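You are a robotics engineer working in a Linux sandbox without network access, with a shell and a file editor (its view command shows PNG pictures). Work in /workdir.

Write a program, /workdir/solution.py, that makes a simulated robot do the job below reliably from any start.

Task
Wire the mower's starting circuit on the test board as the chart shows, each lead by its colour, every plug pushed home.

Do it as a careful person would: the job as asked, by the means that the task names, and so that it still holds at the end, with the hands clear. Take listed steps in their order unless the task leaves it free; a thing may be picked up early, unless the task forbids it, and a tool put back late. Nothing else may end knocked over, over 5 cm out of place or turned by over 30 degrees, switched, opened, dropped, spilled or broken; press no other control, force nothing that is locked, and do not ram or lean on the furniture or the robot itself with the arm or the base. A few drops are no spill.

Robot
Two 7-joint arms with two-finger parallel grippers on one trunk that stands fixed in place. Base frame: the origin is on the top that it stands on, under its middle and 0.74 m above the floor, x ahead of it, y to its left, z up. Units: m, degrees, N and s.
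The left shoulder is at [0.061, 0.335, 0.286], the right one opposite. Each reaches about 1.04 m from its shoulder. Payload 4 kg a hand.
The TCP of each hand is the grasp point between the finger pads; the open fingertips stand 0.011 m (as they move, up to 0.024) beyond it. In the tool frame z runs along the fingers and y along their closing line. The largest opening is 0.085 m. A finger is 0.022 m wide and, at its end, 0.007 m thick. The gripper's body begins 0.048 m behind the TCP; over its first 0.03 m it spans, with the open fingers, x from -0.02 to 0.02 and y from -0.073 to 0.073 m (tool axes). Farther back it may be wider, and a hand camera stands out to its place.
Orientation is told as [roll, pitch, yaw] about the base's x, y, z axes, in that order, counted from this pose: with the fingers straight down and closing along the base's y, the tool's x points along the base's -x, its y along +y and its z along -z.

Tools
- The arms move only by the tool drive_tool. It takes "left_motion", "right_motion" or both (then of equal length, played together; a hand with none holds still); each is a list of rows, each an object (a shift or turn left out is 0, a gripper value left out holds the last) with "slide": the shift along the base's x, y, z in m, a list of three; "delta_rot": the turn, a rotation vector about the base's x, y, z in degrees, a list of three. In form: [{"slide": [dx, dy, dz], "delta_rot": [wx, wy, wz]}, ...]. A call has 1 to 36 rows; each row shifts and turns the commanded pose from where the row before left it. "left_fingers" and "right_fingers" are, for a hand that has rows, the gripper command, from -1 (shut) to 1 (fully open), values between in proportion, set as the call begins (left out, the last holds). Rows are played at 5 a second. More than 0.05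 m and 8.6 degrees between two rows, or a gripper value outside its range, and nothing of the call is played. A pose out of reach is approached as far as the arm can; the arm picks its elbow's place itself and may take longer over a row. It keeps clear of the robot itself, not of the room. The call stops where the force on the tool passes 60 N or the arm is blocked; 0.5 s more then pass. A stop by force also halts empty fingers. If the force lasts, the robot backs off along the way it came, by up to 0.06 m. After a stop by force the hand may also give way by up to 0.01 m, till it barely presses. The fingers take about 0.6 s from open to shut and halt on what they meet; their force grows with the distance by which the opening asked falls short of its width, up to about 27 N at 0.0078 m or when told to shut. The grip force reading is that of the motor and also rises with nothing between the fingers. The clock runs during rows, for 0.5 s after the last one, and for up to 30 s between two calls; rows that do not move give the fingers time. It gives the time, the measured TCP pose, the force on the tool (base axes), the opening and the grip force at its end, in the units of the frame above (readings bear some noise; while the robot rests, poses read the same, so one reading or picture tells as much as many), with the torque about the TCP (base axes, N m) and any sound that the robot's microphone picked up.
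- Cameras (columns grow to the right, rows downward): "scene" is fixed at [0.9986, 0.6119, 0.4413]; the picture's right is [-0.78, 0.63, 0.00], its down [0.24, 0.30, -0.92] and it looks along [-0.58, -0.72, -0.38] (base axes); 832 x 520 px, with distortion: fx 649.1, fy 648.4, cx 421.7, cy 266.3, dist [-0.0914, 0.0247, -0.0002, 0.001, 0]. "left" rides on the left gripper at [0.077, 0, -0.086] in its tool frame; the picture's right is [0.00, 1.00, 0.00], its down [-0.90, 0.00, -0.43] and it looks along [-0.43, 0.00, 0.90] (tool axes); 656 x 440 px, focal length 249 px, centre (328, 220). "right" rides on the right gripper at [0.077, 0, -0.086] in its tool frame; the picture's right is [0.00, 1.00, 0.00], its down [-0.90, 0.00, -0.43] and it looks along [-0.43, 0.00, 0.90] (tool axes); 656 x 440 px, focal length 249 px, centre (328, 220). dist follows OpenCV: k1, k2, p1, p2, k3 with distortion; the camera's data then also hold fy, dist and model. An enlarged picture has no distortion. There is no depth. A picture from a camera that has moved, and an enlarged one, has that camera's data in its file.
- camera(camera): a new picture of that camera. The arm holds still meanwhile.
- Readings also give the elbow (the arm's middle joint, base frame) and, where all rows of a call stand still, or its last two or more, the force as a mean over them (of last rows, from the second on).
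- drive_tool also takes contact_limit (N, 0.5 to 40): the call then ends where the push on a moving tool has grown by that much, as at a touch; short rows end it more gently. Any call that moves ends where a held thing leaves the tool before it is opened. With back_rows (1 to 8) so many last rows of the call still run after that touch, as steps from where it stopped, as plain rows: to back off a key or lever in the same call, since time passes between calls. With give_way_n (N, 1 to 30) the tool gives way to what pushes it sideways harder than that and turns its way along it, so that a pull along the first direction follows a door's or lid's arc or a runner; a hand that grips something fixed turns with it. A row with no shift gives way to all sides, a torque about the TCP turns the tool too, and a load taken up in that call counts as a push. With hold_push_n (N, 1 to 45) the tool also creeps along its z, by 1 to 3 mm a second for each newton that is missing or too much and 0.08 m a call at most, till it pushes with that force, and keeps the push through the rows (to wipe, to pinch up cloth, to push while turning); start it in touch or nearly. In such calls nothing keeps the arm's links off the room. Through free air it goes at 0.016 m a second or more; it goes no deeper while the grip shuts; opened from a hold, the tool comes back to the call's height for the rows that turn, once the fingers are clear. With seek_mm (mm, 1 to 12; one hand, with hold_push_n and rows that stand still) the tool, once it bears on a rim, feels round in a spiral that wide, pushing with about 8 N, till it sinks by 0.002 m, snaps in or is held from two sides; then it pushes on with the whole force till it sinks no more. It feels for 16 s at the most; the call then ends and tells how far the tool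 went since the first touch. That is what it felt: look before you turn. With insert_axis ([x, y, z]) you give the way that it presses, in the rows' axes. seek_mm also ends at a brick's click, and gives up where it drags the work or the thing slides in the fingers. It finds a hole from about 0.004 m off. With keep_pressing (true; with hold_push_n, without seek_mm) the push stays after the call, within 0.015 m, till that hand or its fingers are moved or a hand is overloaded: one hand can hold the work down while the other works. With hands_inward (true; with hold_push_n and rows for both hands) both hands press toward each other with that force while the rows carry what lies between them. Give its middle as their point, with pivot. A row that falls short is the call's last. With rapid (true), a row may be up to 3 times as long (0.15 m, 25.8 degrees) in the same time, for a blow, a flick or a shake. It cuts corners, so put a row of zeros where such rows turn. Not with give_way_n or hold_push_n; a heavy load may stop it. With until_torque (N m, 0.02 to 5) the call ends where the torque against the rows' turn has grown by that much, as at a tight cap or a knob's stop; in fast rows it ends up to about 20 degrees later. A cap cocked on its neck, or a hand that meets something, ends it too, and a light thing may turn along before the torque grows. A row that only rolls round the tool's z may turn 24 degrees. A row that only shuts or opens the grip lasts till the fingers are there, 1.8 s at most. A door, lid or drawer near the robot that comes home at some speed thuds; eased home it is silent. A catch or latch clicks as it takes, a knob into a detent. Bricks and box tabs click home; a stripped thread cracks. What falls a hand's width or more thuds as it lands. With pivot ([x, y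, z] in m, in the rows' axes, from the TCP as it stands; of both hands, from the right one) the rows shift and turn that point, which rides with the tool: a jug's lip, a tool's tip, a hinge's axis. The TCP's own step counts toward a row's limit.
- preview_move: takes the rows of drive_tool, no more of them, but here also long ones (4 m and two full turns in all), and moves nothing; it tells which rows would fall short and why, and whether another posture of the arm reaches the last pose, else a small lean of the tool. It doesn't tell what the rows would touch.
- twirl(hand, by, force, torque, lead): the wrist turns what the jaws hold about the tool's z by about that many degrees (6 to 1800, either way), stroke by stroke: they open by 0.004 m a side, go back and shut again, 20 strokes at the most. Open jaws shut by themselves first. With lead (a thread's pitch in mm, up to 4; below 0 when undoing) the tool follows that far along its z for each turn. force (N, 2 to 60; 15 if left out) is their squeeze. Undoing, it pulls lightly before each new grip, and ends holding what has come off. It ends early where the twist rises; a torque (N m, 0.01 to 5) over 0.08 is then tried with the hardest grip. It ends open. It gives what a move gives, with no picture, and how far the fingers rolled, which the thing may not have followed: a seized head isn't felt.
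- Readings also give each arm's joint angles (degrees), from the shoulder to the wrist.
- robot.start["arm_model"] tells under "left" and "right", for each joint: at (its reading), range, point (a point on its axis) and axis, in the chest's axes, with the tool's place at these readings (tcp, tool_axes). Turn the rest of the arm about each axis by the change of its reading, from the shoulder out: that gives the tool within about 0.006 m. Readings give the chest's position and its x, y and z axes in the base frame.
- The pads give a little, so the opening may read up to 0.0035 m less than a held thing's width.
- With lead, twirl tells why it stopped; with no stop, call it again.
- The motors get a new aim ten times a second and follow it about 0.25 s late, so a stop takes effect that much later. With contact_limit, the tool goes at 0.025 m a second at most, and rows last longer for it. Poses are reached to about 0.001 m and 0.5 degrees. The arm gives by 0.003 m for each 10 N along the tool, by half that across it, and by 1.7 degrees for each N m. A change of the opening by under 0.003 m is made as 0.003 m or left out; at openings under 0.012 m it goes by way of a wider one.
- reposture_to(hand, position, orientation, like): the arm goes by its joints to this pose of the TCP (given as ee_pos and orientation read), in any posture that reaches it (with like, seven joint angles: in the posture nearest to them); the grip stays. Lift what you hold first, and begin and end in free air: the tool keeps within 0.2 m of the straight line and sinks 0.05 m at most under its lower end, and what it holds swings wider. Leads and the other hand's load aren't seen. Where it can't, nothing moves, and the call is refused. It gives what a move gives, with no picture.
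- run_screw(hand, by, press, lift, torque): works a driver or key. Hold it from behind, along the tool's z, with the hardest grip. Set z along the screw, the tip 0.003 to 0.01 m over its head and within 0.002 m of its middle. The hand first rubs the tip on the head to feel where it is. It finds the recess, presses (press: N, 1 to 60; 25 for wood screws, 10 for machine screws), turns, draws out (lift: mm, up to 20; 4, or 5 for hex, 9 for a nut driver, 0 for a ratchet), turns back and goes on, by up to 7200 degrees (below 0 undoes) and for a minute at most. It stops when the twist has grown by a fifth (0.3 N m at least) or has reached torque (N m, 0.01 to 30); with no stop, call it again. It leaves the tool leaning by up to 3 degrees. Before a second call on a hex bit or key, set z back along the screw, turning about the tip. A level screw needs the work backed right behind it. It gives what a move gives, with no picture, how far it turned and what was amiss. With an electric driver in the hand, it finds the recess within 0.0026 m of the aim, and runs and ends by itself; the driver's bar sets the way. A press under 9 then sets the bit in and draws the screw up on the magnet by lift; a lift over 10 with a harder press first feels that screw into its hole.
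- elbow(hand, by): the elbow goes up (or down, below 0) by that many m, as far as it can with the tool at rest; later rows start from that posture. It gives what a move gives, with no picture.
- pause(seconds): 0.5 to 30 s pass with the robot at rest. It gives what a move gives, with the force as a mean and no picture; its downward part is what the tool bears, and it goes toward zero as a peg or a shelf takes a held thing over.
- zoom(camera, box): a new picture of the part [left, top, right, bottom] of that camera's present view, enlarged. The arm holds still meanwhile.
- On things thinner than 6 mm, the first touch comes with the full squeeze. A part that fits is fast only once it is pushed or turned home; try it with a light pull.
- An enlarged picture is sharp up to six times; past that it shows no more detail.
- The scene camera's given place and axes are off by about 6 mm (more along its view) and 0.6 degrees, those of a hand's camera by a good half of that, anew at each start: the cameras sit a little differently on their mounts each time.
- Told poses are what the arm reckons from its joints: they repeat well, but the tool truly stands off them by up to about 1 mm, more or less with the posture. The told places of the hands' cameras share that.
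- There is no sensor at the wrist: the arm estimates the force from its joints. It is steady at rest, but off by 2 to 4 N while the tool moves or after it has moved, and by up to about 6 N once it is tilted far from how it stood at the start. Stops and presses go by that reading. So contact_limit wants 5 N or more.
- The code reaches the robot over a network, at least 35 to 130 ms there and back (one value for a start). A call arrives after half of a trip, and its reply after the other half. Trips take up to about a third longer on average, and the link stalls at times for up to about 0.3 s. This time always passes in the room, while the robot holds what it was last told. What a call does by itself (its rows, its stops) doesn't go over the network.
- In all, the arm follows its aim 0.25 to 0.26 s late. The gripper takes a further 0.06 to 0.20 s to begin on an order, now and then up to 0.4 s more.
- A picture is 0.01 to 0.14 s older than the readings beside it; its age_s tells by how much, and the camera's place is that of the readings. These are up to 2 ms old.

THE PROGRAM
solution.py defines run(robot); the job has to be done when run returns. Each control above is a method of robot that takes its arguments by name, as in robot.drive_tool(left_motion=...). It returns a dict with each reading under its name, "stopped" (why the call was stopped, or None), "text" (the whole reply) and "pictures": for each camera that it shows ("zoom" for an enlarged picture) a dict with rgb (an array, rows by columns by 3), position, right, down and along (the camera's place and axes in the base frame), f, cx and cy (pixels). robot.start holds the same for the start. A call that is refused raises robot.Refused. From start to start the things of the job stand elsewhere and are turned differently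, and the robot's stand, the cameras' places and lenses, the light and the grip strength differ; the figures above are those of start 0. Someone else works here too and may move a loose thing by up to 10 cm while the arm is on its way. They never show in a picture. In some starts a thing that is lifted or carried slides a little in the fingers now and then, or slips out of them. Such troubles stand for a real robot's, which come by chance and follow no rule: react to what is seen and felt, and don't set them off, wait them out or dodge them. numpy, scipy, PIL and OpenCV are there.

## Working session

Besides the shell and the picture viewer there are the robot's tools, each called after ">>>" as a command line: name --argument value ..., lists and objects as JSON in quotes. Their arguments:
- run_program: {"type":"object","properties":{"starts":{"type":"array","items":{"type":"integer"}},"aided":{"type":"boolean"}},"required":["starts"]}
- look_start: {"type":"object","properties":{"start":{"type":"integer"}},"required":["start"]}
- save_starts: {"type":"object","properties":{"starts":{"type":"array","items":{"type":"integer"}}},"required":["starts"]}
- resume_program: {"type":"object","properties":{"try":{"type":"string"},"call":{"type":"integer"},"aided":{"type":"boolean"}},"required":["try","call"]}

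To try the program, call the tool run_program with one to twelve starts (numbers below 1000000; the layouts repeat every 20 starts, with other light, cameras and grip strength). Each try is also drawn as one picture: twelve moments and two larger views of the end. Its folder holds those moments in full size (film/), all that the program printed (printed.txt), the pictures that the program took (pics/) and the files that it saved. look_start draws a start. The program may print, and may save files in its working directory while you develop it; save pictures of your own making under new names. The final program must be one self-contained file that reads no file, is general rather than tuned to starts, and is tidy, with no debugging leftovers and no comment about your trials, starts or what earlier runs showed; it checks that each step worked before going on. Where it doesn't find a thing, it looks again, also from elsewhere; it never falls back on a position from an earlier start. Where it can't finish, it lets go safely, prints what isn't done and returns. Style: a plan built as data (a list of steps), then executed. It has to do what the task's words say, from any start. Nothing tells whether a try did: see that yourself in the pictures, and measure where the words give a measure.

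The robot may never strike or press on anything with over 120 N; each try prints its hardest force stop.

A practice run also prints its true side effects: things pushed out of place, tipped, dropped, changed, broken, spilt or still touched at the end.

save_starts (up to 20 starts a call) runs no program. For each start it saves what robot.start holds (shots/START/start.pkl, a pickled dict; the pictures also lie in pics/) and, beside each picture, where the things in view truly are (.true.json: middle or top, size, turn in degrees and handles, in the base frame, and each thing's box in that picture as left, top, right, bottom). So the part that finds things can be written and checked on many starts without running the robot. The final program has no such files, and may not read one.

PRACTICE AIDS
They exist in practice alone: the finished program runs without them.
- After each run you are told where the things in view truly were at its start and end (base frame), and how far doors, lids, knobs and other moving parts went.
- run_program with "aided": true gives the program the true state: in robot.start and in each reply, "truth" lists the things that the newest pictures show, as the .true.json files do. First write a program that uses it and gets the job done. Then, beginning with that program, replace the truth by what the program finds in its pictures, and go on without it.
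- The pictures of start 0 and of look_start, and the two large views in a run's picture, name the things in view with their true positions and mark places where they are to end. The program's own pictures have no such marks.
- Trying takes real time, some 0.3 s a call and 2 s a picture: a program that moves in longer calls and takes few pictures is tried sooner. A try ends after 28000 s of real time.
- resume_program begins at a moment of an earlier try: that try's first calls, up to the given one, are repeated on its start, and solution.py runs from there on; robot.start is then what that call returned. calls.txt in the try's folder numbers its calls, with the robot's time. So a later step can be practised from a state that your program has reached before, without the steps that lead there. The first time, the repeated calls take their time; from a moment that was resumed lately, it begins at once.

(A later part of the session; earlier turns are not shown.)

View /workdir/w/a.png

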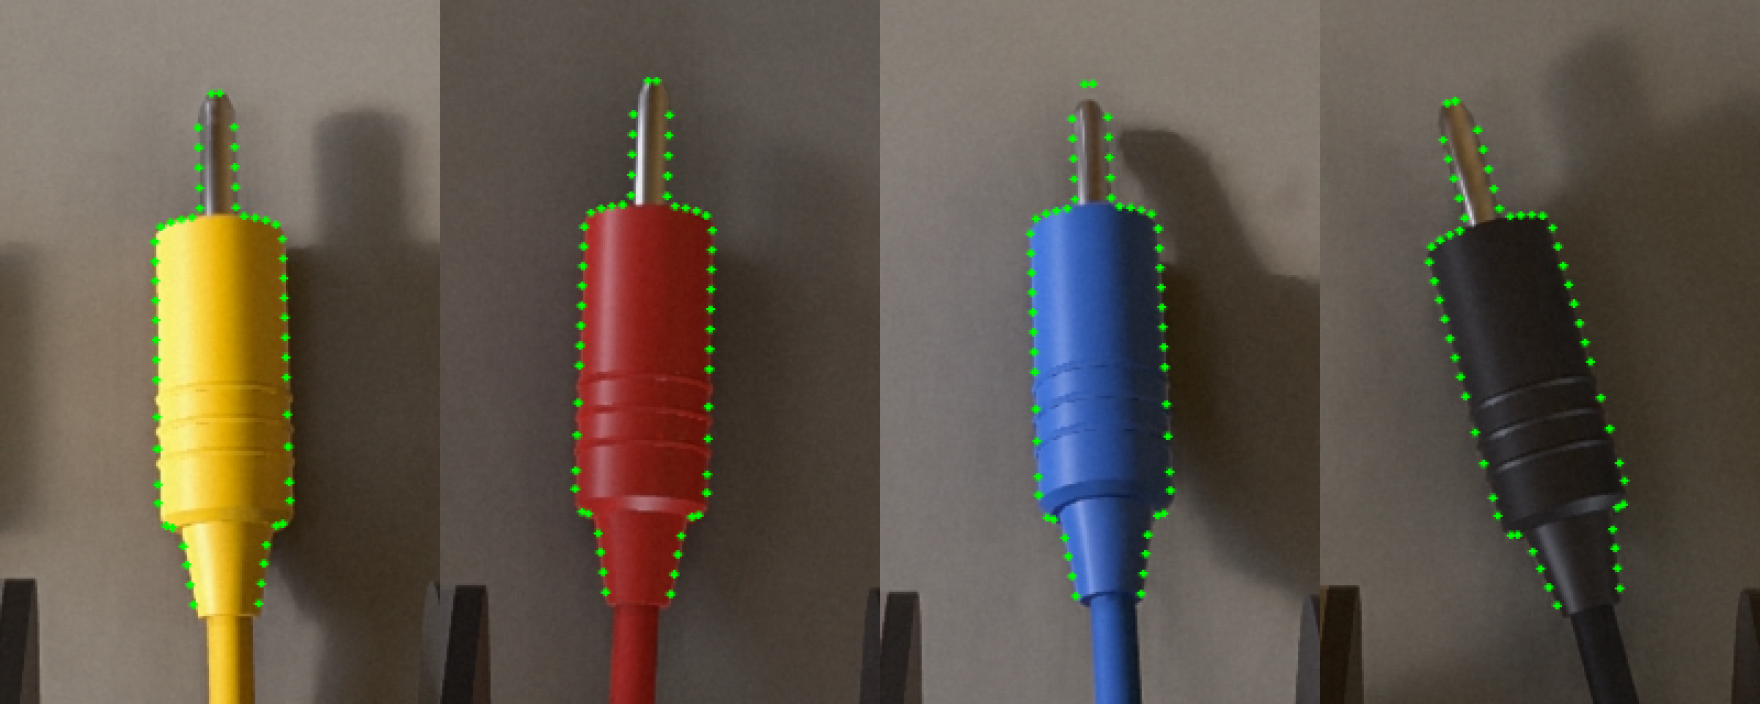

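>>> run_program --starts '[0,14,1,10]' --aided true

```text
start 0: the program ran to its end; ended at 713 s after 381 calls; force stops 0; side effects: none; picture: runs/015_start0/film.png
truly, at the start (base frame, m): red lead middle [0.424, -0.547, 0.001]; red plug middle [0.546, -0.518, 0.006], turned 115.0 degrees; red plug middle [0.526, -0.475, 0.006], turned 115.0 degrees; blue lead middle [0.338, 0.18, 0.003]; blue plug middle [0.432, 0.141, 0.006], turned 84.0 degrees; blue plug middle [0.437, 0.189, 0.006], turned 84.0 degrees; black lead middle [0.418, -0.359, 0.003]; black plug middle [0.535, -0.403, 0.006], turned 81.0 degrees; black plug middle [0.543, -0.355, 0.006], turned 81.0 degrees; yellow lead middle [0.338, 0.284, 0.003]; yellow plug middle [0.458, 0.276, 0.006], turned 98.0 degrees; yellow plug middle [0.452, 0.324, 0.006], turned 98.0 degrees; wiring chart middle [0.189, 0.011, 0.133], turned 91.0 degrees
truly, at the end (base frame, m): red lead middle [0.315, -0.101, 0.148]; red plug middle [0.361, -0.201, 0.111], turned 120.0 degrees; red plug middle [0.356, 0.0, 0.083], turned -160.0 degrees; blue lead middle [0.412, 0.007, 0.164]; blue plug middle [0.356, 0.046, 0.083], turned 98.0 degrees; blue plug middle [0.465, -0.047, 0.069], turned 72.0 degrees; black lead middle [0.383, -0.226, 0.117]; black plug middle [0.43, -0.127, 0.033], turned 144.0 degrees; black plug middle [0.361, -0.269, 0.109], turned 10.0 degrees; yellow lead middle [0.377, -0.143, 0.137]; yellow plug middle [0.466, -0.188, 0.063], turned -2.0 degrees; yellow plug middle [0.356, -0.046, 0.083], turned 77.0 degrees; wiring chart middle [0.189, 0.011, 0.133], turned 91.0 degrees; leaflet middle [0.093, 0.79, 0.133], turned 90.0 degrees

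start 14: the program ran to its end; ended at 647 s after 378 calls; force stops 0; side effects: tb blue lead is still touched; tb yellow lead is still touched; picture: runs/015_start14/film.png
truly, at the start (base frame, m): red lead middle [0.158, -0.863, 0.003]; red plug middle [0.272, -0.915, 0.006], turned 77.0 degrees; red plug middle [0.283, -0.868, 0.006], turned 77.0 degrees; blue lead middle [0.098, -0.168, 0.003]; blue plug middle [0.204, -0.163, 0.006], turned 106.0 degrees; blue plug middle [0.19, -0.117, 0.006], turned 106.0 degrees; black lead middle [0.246, -0.781, 0.003]; black plug middle [0.368, -0.806, 0.006], turned 89.0 degrees; black plug middle [0.369, -0.758, 0.006], turned 89.0 degrees; yellow lead middle [0.246, -0.144, 0.003]; yellow plug middle [0.364, -0.123, 0.006], turned 112.0 degrees; yellow plug middle [0.347, -0.078, 0.006], turned 112.0 degrees; wiring chart middle [-0.098, -0.599, 0.133], turned 88.0 degrees; rusty rewind spring middle [0.332, 0.09, 0.006], turned 90.0 degrees
truly, at the end (base frame, m): red lead middle [0.111, -0.502, 0.131]; red plug middle [0.161, -0.601, 0.109], turned 106.0 degrees; red plug middle [0.156, -0.4, 0.083], turned -155.0 degrees; blue lead middle [0.105, -0.297, 0.101]; blue plug middle [0.179, -0.316, 0.021], turned 16.0 degrees; blue plug middle [0.156, -0.354, 0.083], turned 102.0 degrees; black lead middle [0.215, -0.623, 0.093]; black plug middle [0.266, -0.493, 0.063], turned 22.0 degrees; black plug middle [0.161, -0.669, 0.109], turned 126.0 degrees; yellow lead middle [0.158, -0.338, 0.072]; yellow plug middle [0.287, -0.272, 0.007], turned -23.0 degrees; yellow plug middle [0.156, -0.446, 0.083], turned 23.0 degrees; wiring chart middle [-0.098, -0.599, 0.133], turned 88.0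 degrees
yellow lead: no way was found to handle its plug
yellow lead: no way was found to handle its plug
yellow lead: no way was found to handle its plug
yellow lead: no way was found to handle its plug
TROUBLE in wire the yellow lead no way was found to handle its plug
blue lead: no way was found to handle its plug
blue lead: no way was found to handle its plug
blue lead: no way was found to handle its plug
blue lead: no loose blue plug was found
TROUBLE in wire the blue lead no loose blue plug was found

start 1: the program ran to its end; ended at 870 s after 486 calls; force stops 0; side effects: none; picture: runs/015_start1/film.png
truly, at the start (base frame, m): red lead middle [0.375, -0.521, 0.003]; red plug middle [0.5, -0.513, 0.006], turned 104.0 degrees; red plug middle [0.488, -0.467, 0.006], turned 104.0 degrees; blue lead middle [0.386, 0.201, 0.003]; blue plug middle [0.488, 0.173, 0.006], turned 88.0 degrees; blue plug middle [0.49, 0.221, 0.006], turned 87.0 degrees; black lead middle [0.307, -0.372, 0.003]; black plug middle [0.419, -0.428, 0.006], turned 75.0 degrees; black plug middle [0.432, -0.382, 0.006], turned 75.0 degrees; yellow lead middle [0.393, 0.296, 0.003]; yellow plug middle [0.513, 0.283, 0.006], turned 95.0 degrees; yellow plug middle [0.508, 0.331, 0.006], turned 95.0 degrees; wiring chart middle [0.189, -0.024, 0.133], turned 90.0 degrees
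truly, at the end (base frame, m): red lead middle [0.308, -0.102, 0.146]; red plug middle [0.361, -0.201, 0.109], turned 134.0 degrees; red plug middle [0.356, 0.0, 0.083], turned 178.0 degrees; blue lead middle [0.391, 0.196, 0.003]; blue plug middle [0.489, 0.171, 0.006], turned 88.0 degrees; blue plug middle [0.495, 0.188, 0.006], turned 75.0 degrees; black lead middle [0.388, -0.217, 0.122]; black plug middle [0.466, -0.093, 0.064], turned 58.0 degrees; black plug middle [0.361, -0.269, 0.109], turned 46.0 degrees; yellow lead middle [0.345, -0.118, 0.073]; yellow plug middle [0.457, -0.185, 0.058], turned -107.0 degrees; yellow plug middle [0.356, -0.046, 0.083], turned 71.0 degrees; wiring chart middle [0.189, -0.024, 0.133], turned 90.0 degrees
yellow lead: the fingers shut to 0.0000 m, which isn't a plug alone
yellow lead: the fingers shut to 0.0000 m, which isn't a plug alone
yellow lead: the fingers shut to 0.0000 m, which isn't a plug alone
red lead: no way was found to carry its plug
blue lead: the fingers shut to 0.0000 m, which isn't a plug alone
blue lead: the fingers shut to 0.0000 m, which isn't a plug alone
blue lead: the fingers shut to 0.0000 m, which isn't a plug alone
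blue lead: the fingers shut to 0.0000 m, which isn't a plug alone
TROUBLE in wire the blue lead the fingers shut to 0.0000 m, which isn't a plug alone

start 10: the program ran to its end; ended at 845 s after 478 calls; force stops 0; side effects: none; picture: runs/015_start10/film.png
truly, at the start (base frame, m): red lead middle [0.183, -0.836, 0.003]; red plug middle [0.28, -0.915, 0.006], turned 62.0 degrees; red plug middle [0.303, -0.873, 0.006], turned 62.0 degrees; blue lead middle [0.182, -0.238, 0.003]; blue plug middle [0.285, -0.264, 0.006], turned 89.0 degrees; blue plug middle [0.285, -0.216, 0.006], turned 89.0 degrees; black lead middle [0.117, -0.731, 0.008]; black plug middle [0.217, -0.796, 0.006], turned 67.0 degrees; black plug middle [0.236, -0.752, 0.006], turned 67.0 degrees; yellow lead middle [0.143, -0.042, 0.003]; yellow plug middle [0.25, -0.088, 0.006], turned 71.0 degrees; yellow plug middle [0.265, -0.043, 0.006], turned 71.0 degrees; rusty rewind spring middle [0.332, 0.09, 0.006], turned 90.0 degrees; yellow scrap tray middle [0.142, 0.06, 0.014], turned 90.0 degrees; rope reel middle [0.212, 0.21, 0.014], turned 90.0 degrees
truly, at the end (base frame, m): red lead middle [0.115, -0.667, 0.066]; red plug middle [0.234, -0.767, 0.006], turned -132.0 degrees; blue lead middle [0.203, -0.378, 0.099]; blue plug middle [0.266, -0.447, 0.067], turned 48.0 degrees; blue plug middle [0.252, -0.282, 0.013], turned 149.0 degrees; black lead middle [0.117, -0.731, 0.006]; black plug middle [0.217, -0.797, 0.006], turned 67.0 degrees; black plug middle [0.24, -0.746, 0.006], turned 74.0 degrees; yellow lead middle [0.221, -0.476, 0.088]; yellow plug middle [0.266, -0.588, 0.063], turned -97.0 degrees; yellow plug middle [0.156, -0.446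, 0.088], turned 57.0 degrees; wiring chart middle [-0.069, -0.632, 0.133], turned 102.0 degrees
red lead: the fingers shut to 0.0000 m, which isn't a plug alone
red lead: the fingers shut to 0.0000 m, which isn't a plug alone
red lead: the fingers shut to 0.0000 m, which isn't a plug alone
red lead: the fingers shut to 0.0000 m, which isn't a plug alone
TROUBLE in wire the red lead the fingers shut to 0.0000 m, which isn't a plug alone
blue lead: no way was found to handle its plug
blue lead: no way was found to handle its plug
blue lead: no way was found to handle its plug
blue lead: no way was found to handle its plug
TROUBLE in wire the blue lead no way was found to handle its plug
black lead: the fingers shut to 0.0032 m, which isn't a plug alone
black lead: the fingers shut to 0.0000 m, which isn't a plug alone
black lead: the fingers shut to 0.0000 m, which isn't a plug alone
black lead: its plug isn't where it was seen
TROUBLE in wire the black lead its plug isn't where it was seen
```

```bash
cd /workdir && ls && wc -l src/*.py && ls runs | tail -20
```

```text
build.py
pics
runs
shots
solution.py
src
start0
w
  158 src/a_model.py
  312 src/b_vision.py
  189 src/b_vision2.py
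  167 src/c_arm.py
  201 src/d_rig.py
  226 src/e_plan.py
  160 src/e_touch.py
  243 src/f_job.py
   15 src/g_run.py
  148 src/z_dev.py
 1819 total
004_start0
005_start0
006_start0
007_start0
008_start0
010_start0
011_start0
012_start0
012_start2
012_start5
013_start1
013_start10
013_start14
013_start29
014_start0
014_start14
015_start0
015_start1
015_start10
015_start14
```

```bash
cd /workdir && cat src/a_model.py src/e_plan.py
```

```text
"""Wire the mower's starting circuit as its chart shows.

The leads lie flat and the sockets face up. A plug is therefore taken with the hand leaning over its
cord, stood upright by tipping the hand the other way, lined up by the hand's camera and pushed in
till it snaps. Where the arm can't lean like that, the plug is first laid down in a better place.
Lengths are in metres, angles in radians, unless a name says otherwise.
"""
import copy
from collections import namedtuple

import cv2
import numpy as np
from scipy.ndimage import distance_transform_edt, map_coordinates
from scipy.optimize import least_squares
from scipy.spatial.transform import Rotation

DEG = np.pi / 180
UP = np.array([0.0, 0.0, 1.0])
HANDS = ("left", "right")

# ---------------------------------------------------------------------------------------------
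# The things. Board frame: origin under the plate's middle, x to its front, y toward the solenoid.
# ---------------------------------------------------------------------------------------------

BOARD_BOXES = [  # least corner, greatest corner, material
    ((-0.105, -0.210, 0.000), (0.105, 0.210, 0.012), "wood"),
    ((-0.080, -0.193, 0.012), (-0.009, -0.079, 0.098), "dark"),
    ((-0.077, 0.030, 0.012), (-0.025, 0.168, 0.072), "brass"),
    ((0.031, -0.193, 0.012), (0.085, -0.067, 0.052), "grey"),
    ((0.031, -0.016, 0.012), (0.085, 0.072, 0.052), "dark"),
    ((0.028, 0.072, 0.012), (0.088, 0.174, 0.074), "dark"),
    ((0.040, 0.174, 0.024), (0.076, 0.196, 0.061), "dark"),
]
SOCKETS = {
    "battery -": (-0.0521, -0.1698, 0.098), "battery +": (-0.0521, -0.1018, 0.098),
    "solenoid COIL": (-0.0567, 0.053, 0.072), "solenoid IN": (-0.0567, 0.099, 0.072),
    "solenoid OUT": (-0.0567, 0.145, 0.072),
    "switch LIGHTS": (0.0528, -0.1309, 0.052), "switch START": (0.0528, -0.0889, 0.052),
    "motor -": (0.053, 0.0059, 0.052), "motor +": (0.053, 0.0519, 0.052),
}
LABEL_OFFSET = (0.023, 0.0, 0.00025)  # from a socket to the middle of its white label
LABEL_HALF = (0.0071, 0.0181)

# The chart is a leaning panel; places on it are (across from its middle, up from its foot).
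CHART_HALF_WIDTH, CHART_HEIGHT, CHART_DEPTH, CHART_SLOPE = 0.21, 0.30, 0.193, 62 * DEG
CHART_TERMINALS = {
    "battery -": (-0.1595, 0.174), "battery +": (-0.0885, 0.174),
    "solenoid COIL": (0.072, 0.180), "solenoid IN": (0.120, 0.180), "solenoid OUT": (0.168, 0.180),
    "switch LIGHTS": (-0.120, 0.087), "switch START": (-0.076, 0.087),
    "motor -": (0.0235, 0.087), "motor +": (0.072, 0.087),
}
CHART_FRAMES = [(-0.184, 0.157, -0.0645, 0.240), (0.047, 0.163, 0.193, 0.246),
                (-0.186, 0.019, -0.055, 0.104), (0.001, 0.019, 0.095, 0.104)]
CHART_TEXTS = [(-0.185, 0.278, 0.185, 0.292), (-0.177, 0.219, -0.072, 0.234), (0.057, 0.224, 0.183, 0.241),
               (0.054, 0.196, 0.186, 0.208), (-0.180, 0.025, -0.062, 0.039), (0.006, 0.029, 0.088, 0.036),
               (-0.139, 0.060, -0.058, 0.068), (-0.172, 0.200, -0.146, 0.205), (0.011, 0.068, 0.037, 0.073)]

COLOURS = ("yellow", "red", "blue", "black")  # in this order the fewest leads get in the hand's way
PLUG_RADIUS, PLUG_FACE, PLUG_TIP = 0.006, 0.015, 0.029  # its face and its pin's tip, from its middle
OPEN = 0.022  # the fingers' opening for taking a plug
LEAD_SPARE = 0.19  # a lead is this much longer than the way between its sockets


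class Trouble(Exception):
    """A step didn't work out; the message says how."""


# ---------------------------------------------------------------------------------------------
# Geometry
# ---------------------------------------------------------------------------------------------

def unit(v):
    return v / (np.linalg.norm(v, axis=-1, keepdims=True) + 1e-12)


def wrap(angle):
    return (angle + np.pi) % (2 * np.pi) - np.pi


def heading(angle):
    return np.stack([np.cos(angle), np.sin(angle), np.zeros_like(angle)], -1)


def bearing(v):
    return np.arctan2(v[..., 1], v[..., 0])


def spin(axis, angle):
    """Rotation matrices about the coordinate axis 0, 1 or 2."""
    angle = np.asarray(angle, float)
    i, j = (axis + 1) % 3, (axis + 2) % 3
    m = np.zeros(angle.shape + (3, 3))
    m[..., axis, axis] = 1
    m[..., i, i] = m[..., j, j] = np.cos(angle)
    m[..., j, i] = np.sin(angle)
    m[..., i, j] = -np.sin(angle)
    return m


def turned(rotation, v):
    return (rotation @ np.asarray(v, float)[..., None])[..., 0]


def transposed(rotation):
    return np.swapaxes(rotation, -1, -2)


def grid(*axes):
    """Every combination of the values, a row each."""
    return np.stack(np.meshgrid(*axes, indexing="ij"), -1).reshape(-1, len(axes))


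def span(half, step):
    n = int(round(half / step))
    return np.arange(-n, n + 1) * step


def placed(pose, points):
    """Points of a thing that stands at pose (x, y, yaw), in the base frame; poses may be many."""
    pose = np.asarray(pose, float)
    shift = np.concatenate([pose[..., :2], np.zeros_like(pose[..., :1])], -1)
    moved = np.asarray(points, float) @ transposed(spin(2, pose[..., 2]))
    return moved + (shift[..., None, :] if pose.ndim > 1 else shift)


def relative(pose, points):
    return (points - [pose[0], pose[1], 0]) @ spin(2, pose[2])


def box_distance(points, low, high):
    outside = np.maximum(np.subtract(low, points), np.subtract(points, high))
    return np.linalg.norm(np.maximum(outside, 0), axis=-1) + np.minimum(outside.max(-1), 0)


def segment_distance(points, a, b):
    t = np.clip((points - a) @ (b - a) / ((b - a) @ (b - a) + 1e-12), 0, 1)
    return np.linalg.norm(points - a - t[..., None] * (b - a), axis=-1)


def hidden_by_board(board, eye, points):
    """Which of the points the board's parts hide from the eye."""
    eye, points = relative(board, eye), relative(board, points)
    way = points - eye
    way = np.where(np.abs(way) < 1e-9, 1e-9, way)
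    hidden = np.zeros(points.shape[:-1], bool)
    for low, high, _ in BOARD_BOXES:
        a, b = (low - eye) / way, (high - eye) / way
        enter, leave = np.minimum(a, b).max(-1), np.maximum(a, b).min(-1)
        hidden |= (enter < leave) & (enter < 0.995) & (leave > 0)
    return hidden


def on_chart(across, up):
    """Places on the chart's panel in the chart's frame (origin at the middle of its foot, x to its front)."""
    across, up = np.broadcast_arrays(across, up)
    return np.stack([-up * np.cos(CHART_SLOPE), across, up * np.sin(CHART_SLOPE)], -1)


# ---------------------------------------------------------------------------------------------
# Planning how to handle a plug. A state is seven numbers: the held plug's middle, its yaw, its
# pitch (pin down) and the grip: the hand's lean over the cord, and its roll, which is 0 with the
# camera toward the pin and pi with the camera toward the cord. A way is a row of states.
# ---------------------------------------------------------------------------------------------

UPRIGHT_GRIPS = np.radians([(41, 0), (48, 0), (15, 180), (23, 180), (30, 180), (37, 180)])  # these reach a socket
ALL_GRIPS = np.radians([(-25, 0), (0, 0), (25, 0), (-40, 180), (-20, 180), (0, 180)])
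RISES = (0.01, 0.05, 0.1)
HOVER = 0.012  # the pin's height over a socket while the camera lines it up
Move = namedtuple("Move", "cost hand states joints")
NO_MOVE = Move(np.inf, None, None, None)


def plug_frames(states):
    return spin(2, states[..., 3]) @ spin(1, states[..., 4])


def tool_poses(states):
    """The tool's positions and rotations. The pads' lowest corners reach just past the plug's axis."""
    frame, lean = plug_frames(states), states[..., 5]
    rotation = frame @ spin(1, -lean) @ DOWNWARD @ spin(2, states[..., 6])
    ahead = np.sign(lean) * (0.009 - PAD_HALF * np.cos(lean))
    height = PAD_HALF * np.abs(np.sin(lean)) + 0.001 - PLUG_RADIUS
    tip = states[..., :3] + ahead[..., None] * frame[..., 0] + height[..., None] * frame[..., 2]
    return tip - rotation @ FINGERTIP, rotation


def state_of(plug):
    return np.r_[plug.middle, bearing(plug.axis), -np.arcsin(plug.axis[2]), 0, 0]


def upright(hole):
    return np.r_[hole + UP * PLUG_FACE, 0, np.pi / 2, 0, 0]


def state_in_hand(position, rotation, lean, roll):
    """The state that belongs to this pose of the tool."""
    frame = rotation @ spin(2, -roll) @ DOWNWARD @ spin(1, lean)
    state = np.r_[0, 0, 0, bearing(frame[:, 1]) - np.pi / 2, np.arctan2(-frame[2, 0], frame[2, 2]), lean, roll]
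    return np.r_[position - tool_poses(state)[0], state[3:]]


def raised(states, height):
    return states + height * np.eye(7)[2]


def tail(states):
    """Where the cord can begin to bend."""
    return states[..., :3] - 0.05 * plug_frames(states)[..., 0]


def carry(starts, ends):
    """Ways from each start to each end, high and low, and turning either way where the turn is wide.
    Gives the ways and, for each, which start and end it joins."""
    pairs = grid(np.arange(len(starts)), np.arange(len(ends)), np.arange(len(RISES)), [0, 1])
    first, last = starts[pairs[:, 0]], ends[pairs[:, 1]].copy()
    turn = wrap(last[:, 3] - first[:, 3])
    turn -= 2 * np.pi * np.sign(turn) * pairs[:, 3]
    last[:, 3] = first[:, 3] + turn
    t = np.linspace(0, 1, 8)
    ways = first[:, None] + t[:, None] * (last - first)[:, None]
    level = np.maximum(first[:, 2], last[:, 2])[:, None] + np.take(RISES, pairs[:, 2])[:, None]
    ways[:, 1:-1, 2] = level
    ways[:, 1, 2] = np.minimum(level[:, 0], first[:, 2] + 0.09)
    ways[..., :2] = first[:, None, :2] + np.clip(1.3 * t - 0.15, 0, 1)[:, None] * (last - first)[:, None, :2]
    kept = (pairs[:, 3] == 0) | ((np.abs(turn) > np.pi) & (np.abs(turn) < 240 * DEG))
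    return ways[kept], pairs[kept, 0], pairs[kept, 1]


def cheapest(costs, count):
    """The indices of the few least costs that are finite."""
    order = np.argsort(costs)[:count]
    return order[np.isfinite(costs[order])]


class Planner:
    """Plans the moves of one plug of a lead, given the state of its other plug."""

    def __init__(self, rig, table, colour, length, partner, anchored):
        self.rig, self.room, self.table, self.colour = rig, rig.room, table, colour
        self.length, self.partner, self.anchored = length, partner, anchored

    def shortfall(self, states):
        """By how much the cord is too short to reach to these states without pulling."""
        if self.partner is None:
            return np.full(states.shape[:-1], -1.0)
        return np.linalg.norm(tail(states) - tail(self.partner), axis=-1) + 0.11 - self.length

    def trailing(self, state):
        """Where a plug that lies in this state may be expected once its partner is in its socket."""
        away = (state - self.partner)[:3] * [1, 1, 0]
        reach = np.sqrt((self.length - 0.085) ** 2 - (self.partner[2] + 0.04) ** 2)
        middle = self.partner[:2] + unit(away)[:2] * min(np.linalg.norm(away), reach)
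        return np.r_[middle, PLUG_RADIUS, bearing(2 * unit(away) + heading(state[3])), 0, 0, 0]

    def rate(self, hand, ways, cost=0.0, start=None, effort=0.0):
        """The ways' costs with the hand's, the arm's and the cord's share, and the joint angles along them."""
        shortfall = self.shortfall(ways).max(1)
        cost = cost + (2 * crowding(0.02 - shortfall, 0.05) if self.anchored else 8 * np.maximum(shortfall, 0))
        position, rotation = tool_poses(ways)
        open_ = np.isfinite(cost)
        nearness = self.room.hand_cost(hand, position[open_], rotation[open_], hand_balls(OPEN))
        cost[open_] += nearness.max(1) + nearness.mean(1)
        return self.rig.rate(hand, position, rotation, cost, start, effort)

    def approach(self, states):
        """Ways by two places that give the camera a clear sight of the plug, then over it and down."""
        ways = np.stack([raised(states, height) for height in (0.065, 0.065, 0.04, 0)], 1)
        ways[:, :2, :3] -= (0.0175 * (1 + np.cos(states[:, 6:])) * heading(states[:, 3]))[:, None]
        aside = heading(states[:, 3] + np.pi / 2)
        ways[:, 0, :3] += 0.035 * aside * np.sign((aside[:, :2] * (states[:, :2] - self.room.board[:2])).sum(1))[:, None]
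        return ways

    def carry_cost(self, ways):
        """The cost of twisting the cord and of passing close over the board."""
        inner = ways[:, 1:-1]
        ends = inner[..., None, :3] + np.outer([0, PLUG_TIP], [1, 0, 0]) @ transposed(plug_frames(inner))
        clearance = self.room.low_things(ends).min((1, 2)) - PLUG_RADIUS
        return 0.15 * (ways[:, -1, 3] - ways[:, 0, 3]) ** 2 + 2 * crowding(clearance - 0.005, 0.03)

    def grips(self, hand, state, grips, count):
        """The best few states for taking the plug that lies in this state, and their costs."""
        turn = np.tile(np.radians([-14, -7, 0, 7, 14]), len(grips))
        states = np.c_[state[:5] + np.outer(turn, np.eye(5)[3]), np.repeat(grips, 5, 0)]
        costs = 8 * turn ** 2 + 0.3 * np.abs(states[:, 5])
        totals = self.rate(hand, self.approach(states), costs)[0]
        best = cheapest(totals, count)
        return states[best], costs[best], totals[best]

    def stands(self, hand, socket, grip, count):
        """The best few states for the plug seated in the socket, and their costs."""
        yaws = np.arange(24) * 15 * DEG
        states = grid(*(self.room.socket(socket) + UP * PLUG_FACE)[:, None], yaws, [np.pi / 2], *grip[:, None])
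        costs = 0.25 * (1 - np.cos(yaws - self.room.board[2]))  # the camera goes by the labels in front
        if self.partner is not None:  # the cord should leave away from the hand
            costs += 0.8 * np.maximum(np.cos(yaws - bearing(self.partner[:3] - states[0, :3])) + 0.2, 0) ** 2
        totals = self.rate(hand, np.stack([raised(states, 0.05), states], 1), costs)[0]
        best = cheapest(totals, count)
        return states[best], costs[best], totals[best]

    def best_way(self, hand, starts, ends, drop, held):
        """The best move from one of the starts to one of the ends, which it comes down to by drop. It begins
        with the plug in the hand if held, else with the hand's approach."""
        (starts, start_costs), (ends, end_costs) = starts[:2], ends[:2]
        if not len(starts) or not len(ends):
            return NO_MOVE
        ways, first, last = carry(raised(starts, 0 if held else 0.04), raised(ends, drop))
        costs = start_costs[first] + end_costs[last] + self.carry_cost(ways)
        ways = np.concatenate([ways, raised(ways[:, -1:], -drop)], 1)
        if not held:
            ways = np.concatenate([self.approach(starts[first]), ways], 1)
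        costs, joints = self.rate(hand, ways, costs, self.rig.joints(hand), 3.0 if held else 0.03)
        return Move(costs.min(), hand, ways[costs.argmin()], joints[costs.argmin()])

    def to_socket(self, hand, state, socket, held=False):
        """The best move of the plug from this state straight into the socket."""
        moves = [NO_MOVE]
        for grip in [state[5:]] if held else UPRIGHT_GRIPS:
            starts = (state[None], np.zeros(1)) if held else self.grips(hand, state, [grip], 2)
            if len(starts[0]):
                ends = self.stands(hand, socket, grip, 24 if held else 10)
                moves.append(self.best_way(hand, starts, ends, PLUG_TIP - PLUG_FACE + HOVER + 0.015, held))
        return min(moves, key=lambda move: move.cost)

    def ease(self, state, socket):
        """A quick guess at the cost of the best move from this state straight into the socket."""
        costs = [np.inf]
        for hand in HANDS:
            for grip in UPRIGHT_GRIPS:
                start, end = self.grips(hand, state, [grip], 1), self.stands(hand, socket, grip, 1)
                costs += list(start[2] + end[2]) if len(start[0]) and len(end[0]) else []
        return min(costs)

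    def spots(self, near):
        """States for the plug laid down on bare table with its cord at ease, and their costs."""
        places = placed(self.room.board, grid(span(0.33, 0.02), span(0.6, 0.02), [PLUG_RADIUS]))
        places = places[self.table.free_round(places, self.colour) > 0.02]
        turns = span(45 * DEG, 15 * DEG)
        states = np.c_[np.repeat(places, len(turns), 0), np.tile(grid(turns, [0], [0], [0]), (len(places), 1))]
        away = states[:, :3] - (near if self.partner is None else self.partner)[:3]
        costs = 2 * states[:, 3] ** 2 + 2 * np.linalg.norm(states[:, :3] - near[:3], axis=1)
        states[:, 3] += bearing(away)
        ends = states[:, None, :3] + np.array([-0.04, -0.015, 0.015])[:, None] * heading(states[:, 3:4])
        costs += 2 * crowding(self.table.free_round(ends, self.colour).min(1) - 0.012, 0.035)
        shortfall = self.shortfall(states)
        costs += 10 * np.abs(shortfall + 0.02) + (crowding(0.005 - shortfall, 0.01) if self.anchored else 0)
        best = cheapest(costs, 1000)
        return states[best], costs[best]

    def onward(self, spots, socket):
        """For each spot, the cost of going on from there into the socket, also if the plug turns a little."""
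        costs = np.full(len(spots), np.inf)
        for hand in HANDS:
            for grip in UPRIGHT_GRIPS:
                stand = self.stands(hand, socket, grip, 1)[2]
                if len(stand):
                    turned_spots = np.c_[spots[:, :5], np.tile(grip, (len(spots), 1))][:, None]
                    turned_spots = turned_spots + np.outer([-12 * DEG, 0, 12 * DEG], np.eye(7)[3])
                    costs = np.minimum(costs, self.rate(hand, turned_spots)[0] + stand)
        return costs

    def to_spot(self, hands, state, socket, held=False):
        """The best move of the plug to a spot from where it can go into the socket."""
        spots, costs = self.spots(state)
        costs += np.minimum(self.onward(spots, socket), 20 if held else np.inf)
        best, moves = self.spread_out(spots, costs, 40), [NO_MOVE]
        for hand in hands if len(best) else ():
            starts = (state[None], np.zeros(1)) if held else self.grips(hand, state, np.r_[ALL_GRIPS, UPRIGHT_GRIPS], 5)
            for start, cost in zip(*starts[:2]):
                ends = np.c_[spots[best, :5], np.tile(start[5:], (len(best), 1))]
                few = cheapest(self.rate(hand, ends[:, None], costs[best])[0], 8)
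                moves.append(self.best_way(hand, (start[None], cost[None]), (ends[few], costs[best][few]), 0.04, held))
        return min(moves, key=lambda move: move.cost)

    @staticmethod
    def spread_out(states, costs, count):
        """The indices of the cheapest states that differ from one another."""
        costs, best = costs.copy(), []
        while len(best) < count and np.isfinite(costs).any():
            best.append(costs.argmin())
            change = states - states[best[-1]]
            costs[(np.linalg.norm(change[:, :2], axis=1) < 0.03) & (np.abs(wrap(change[:, 3])) < 25 * DEG)] = np.inf
        return np.array(best, int)
```

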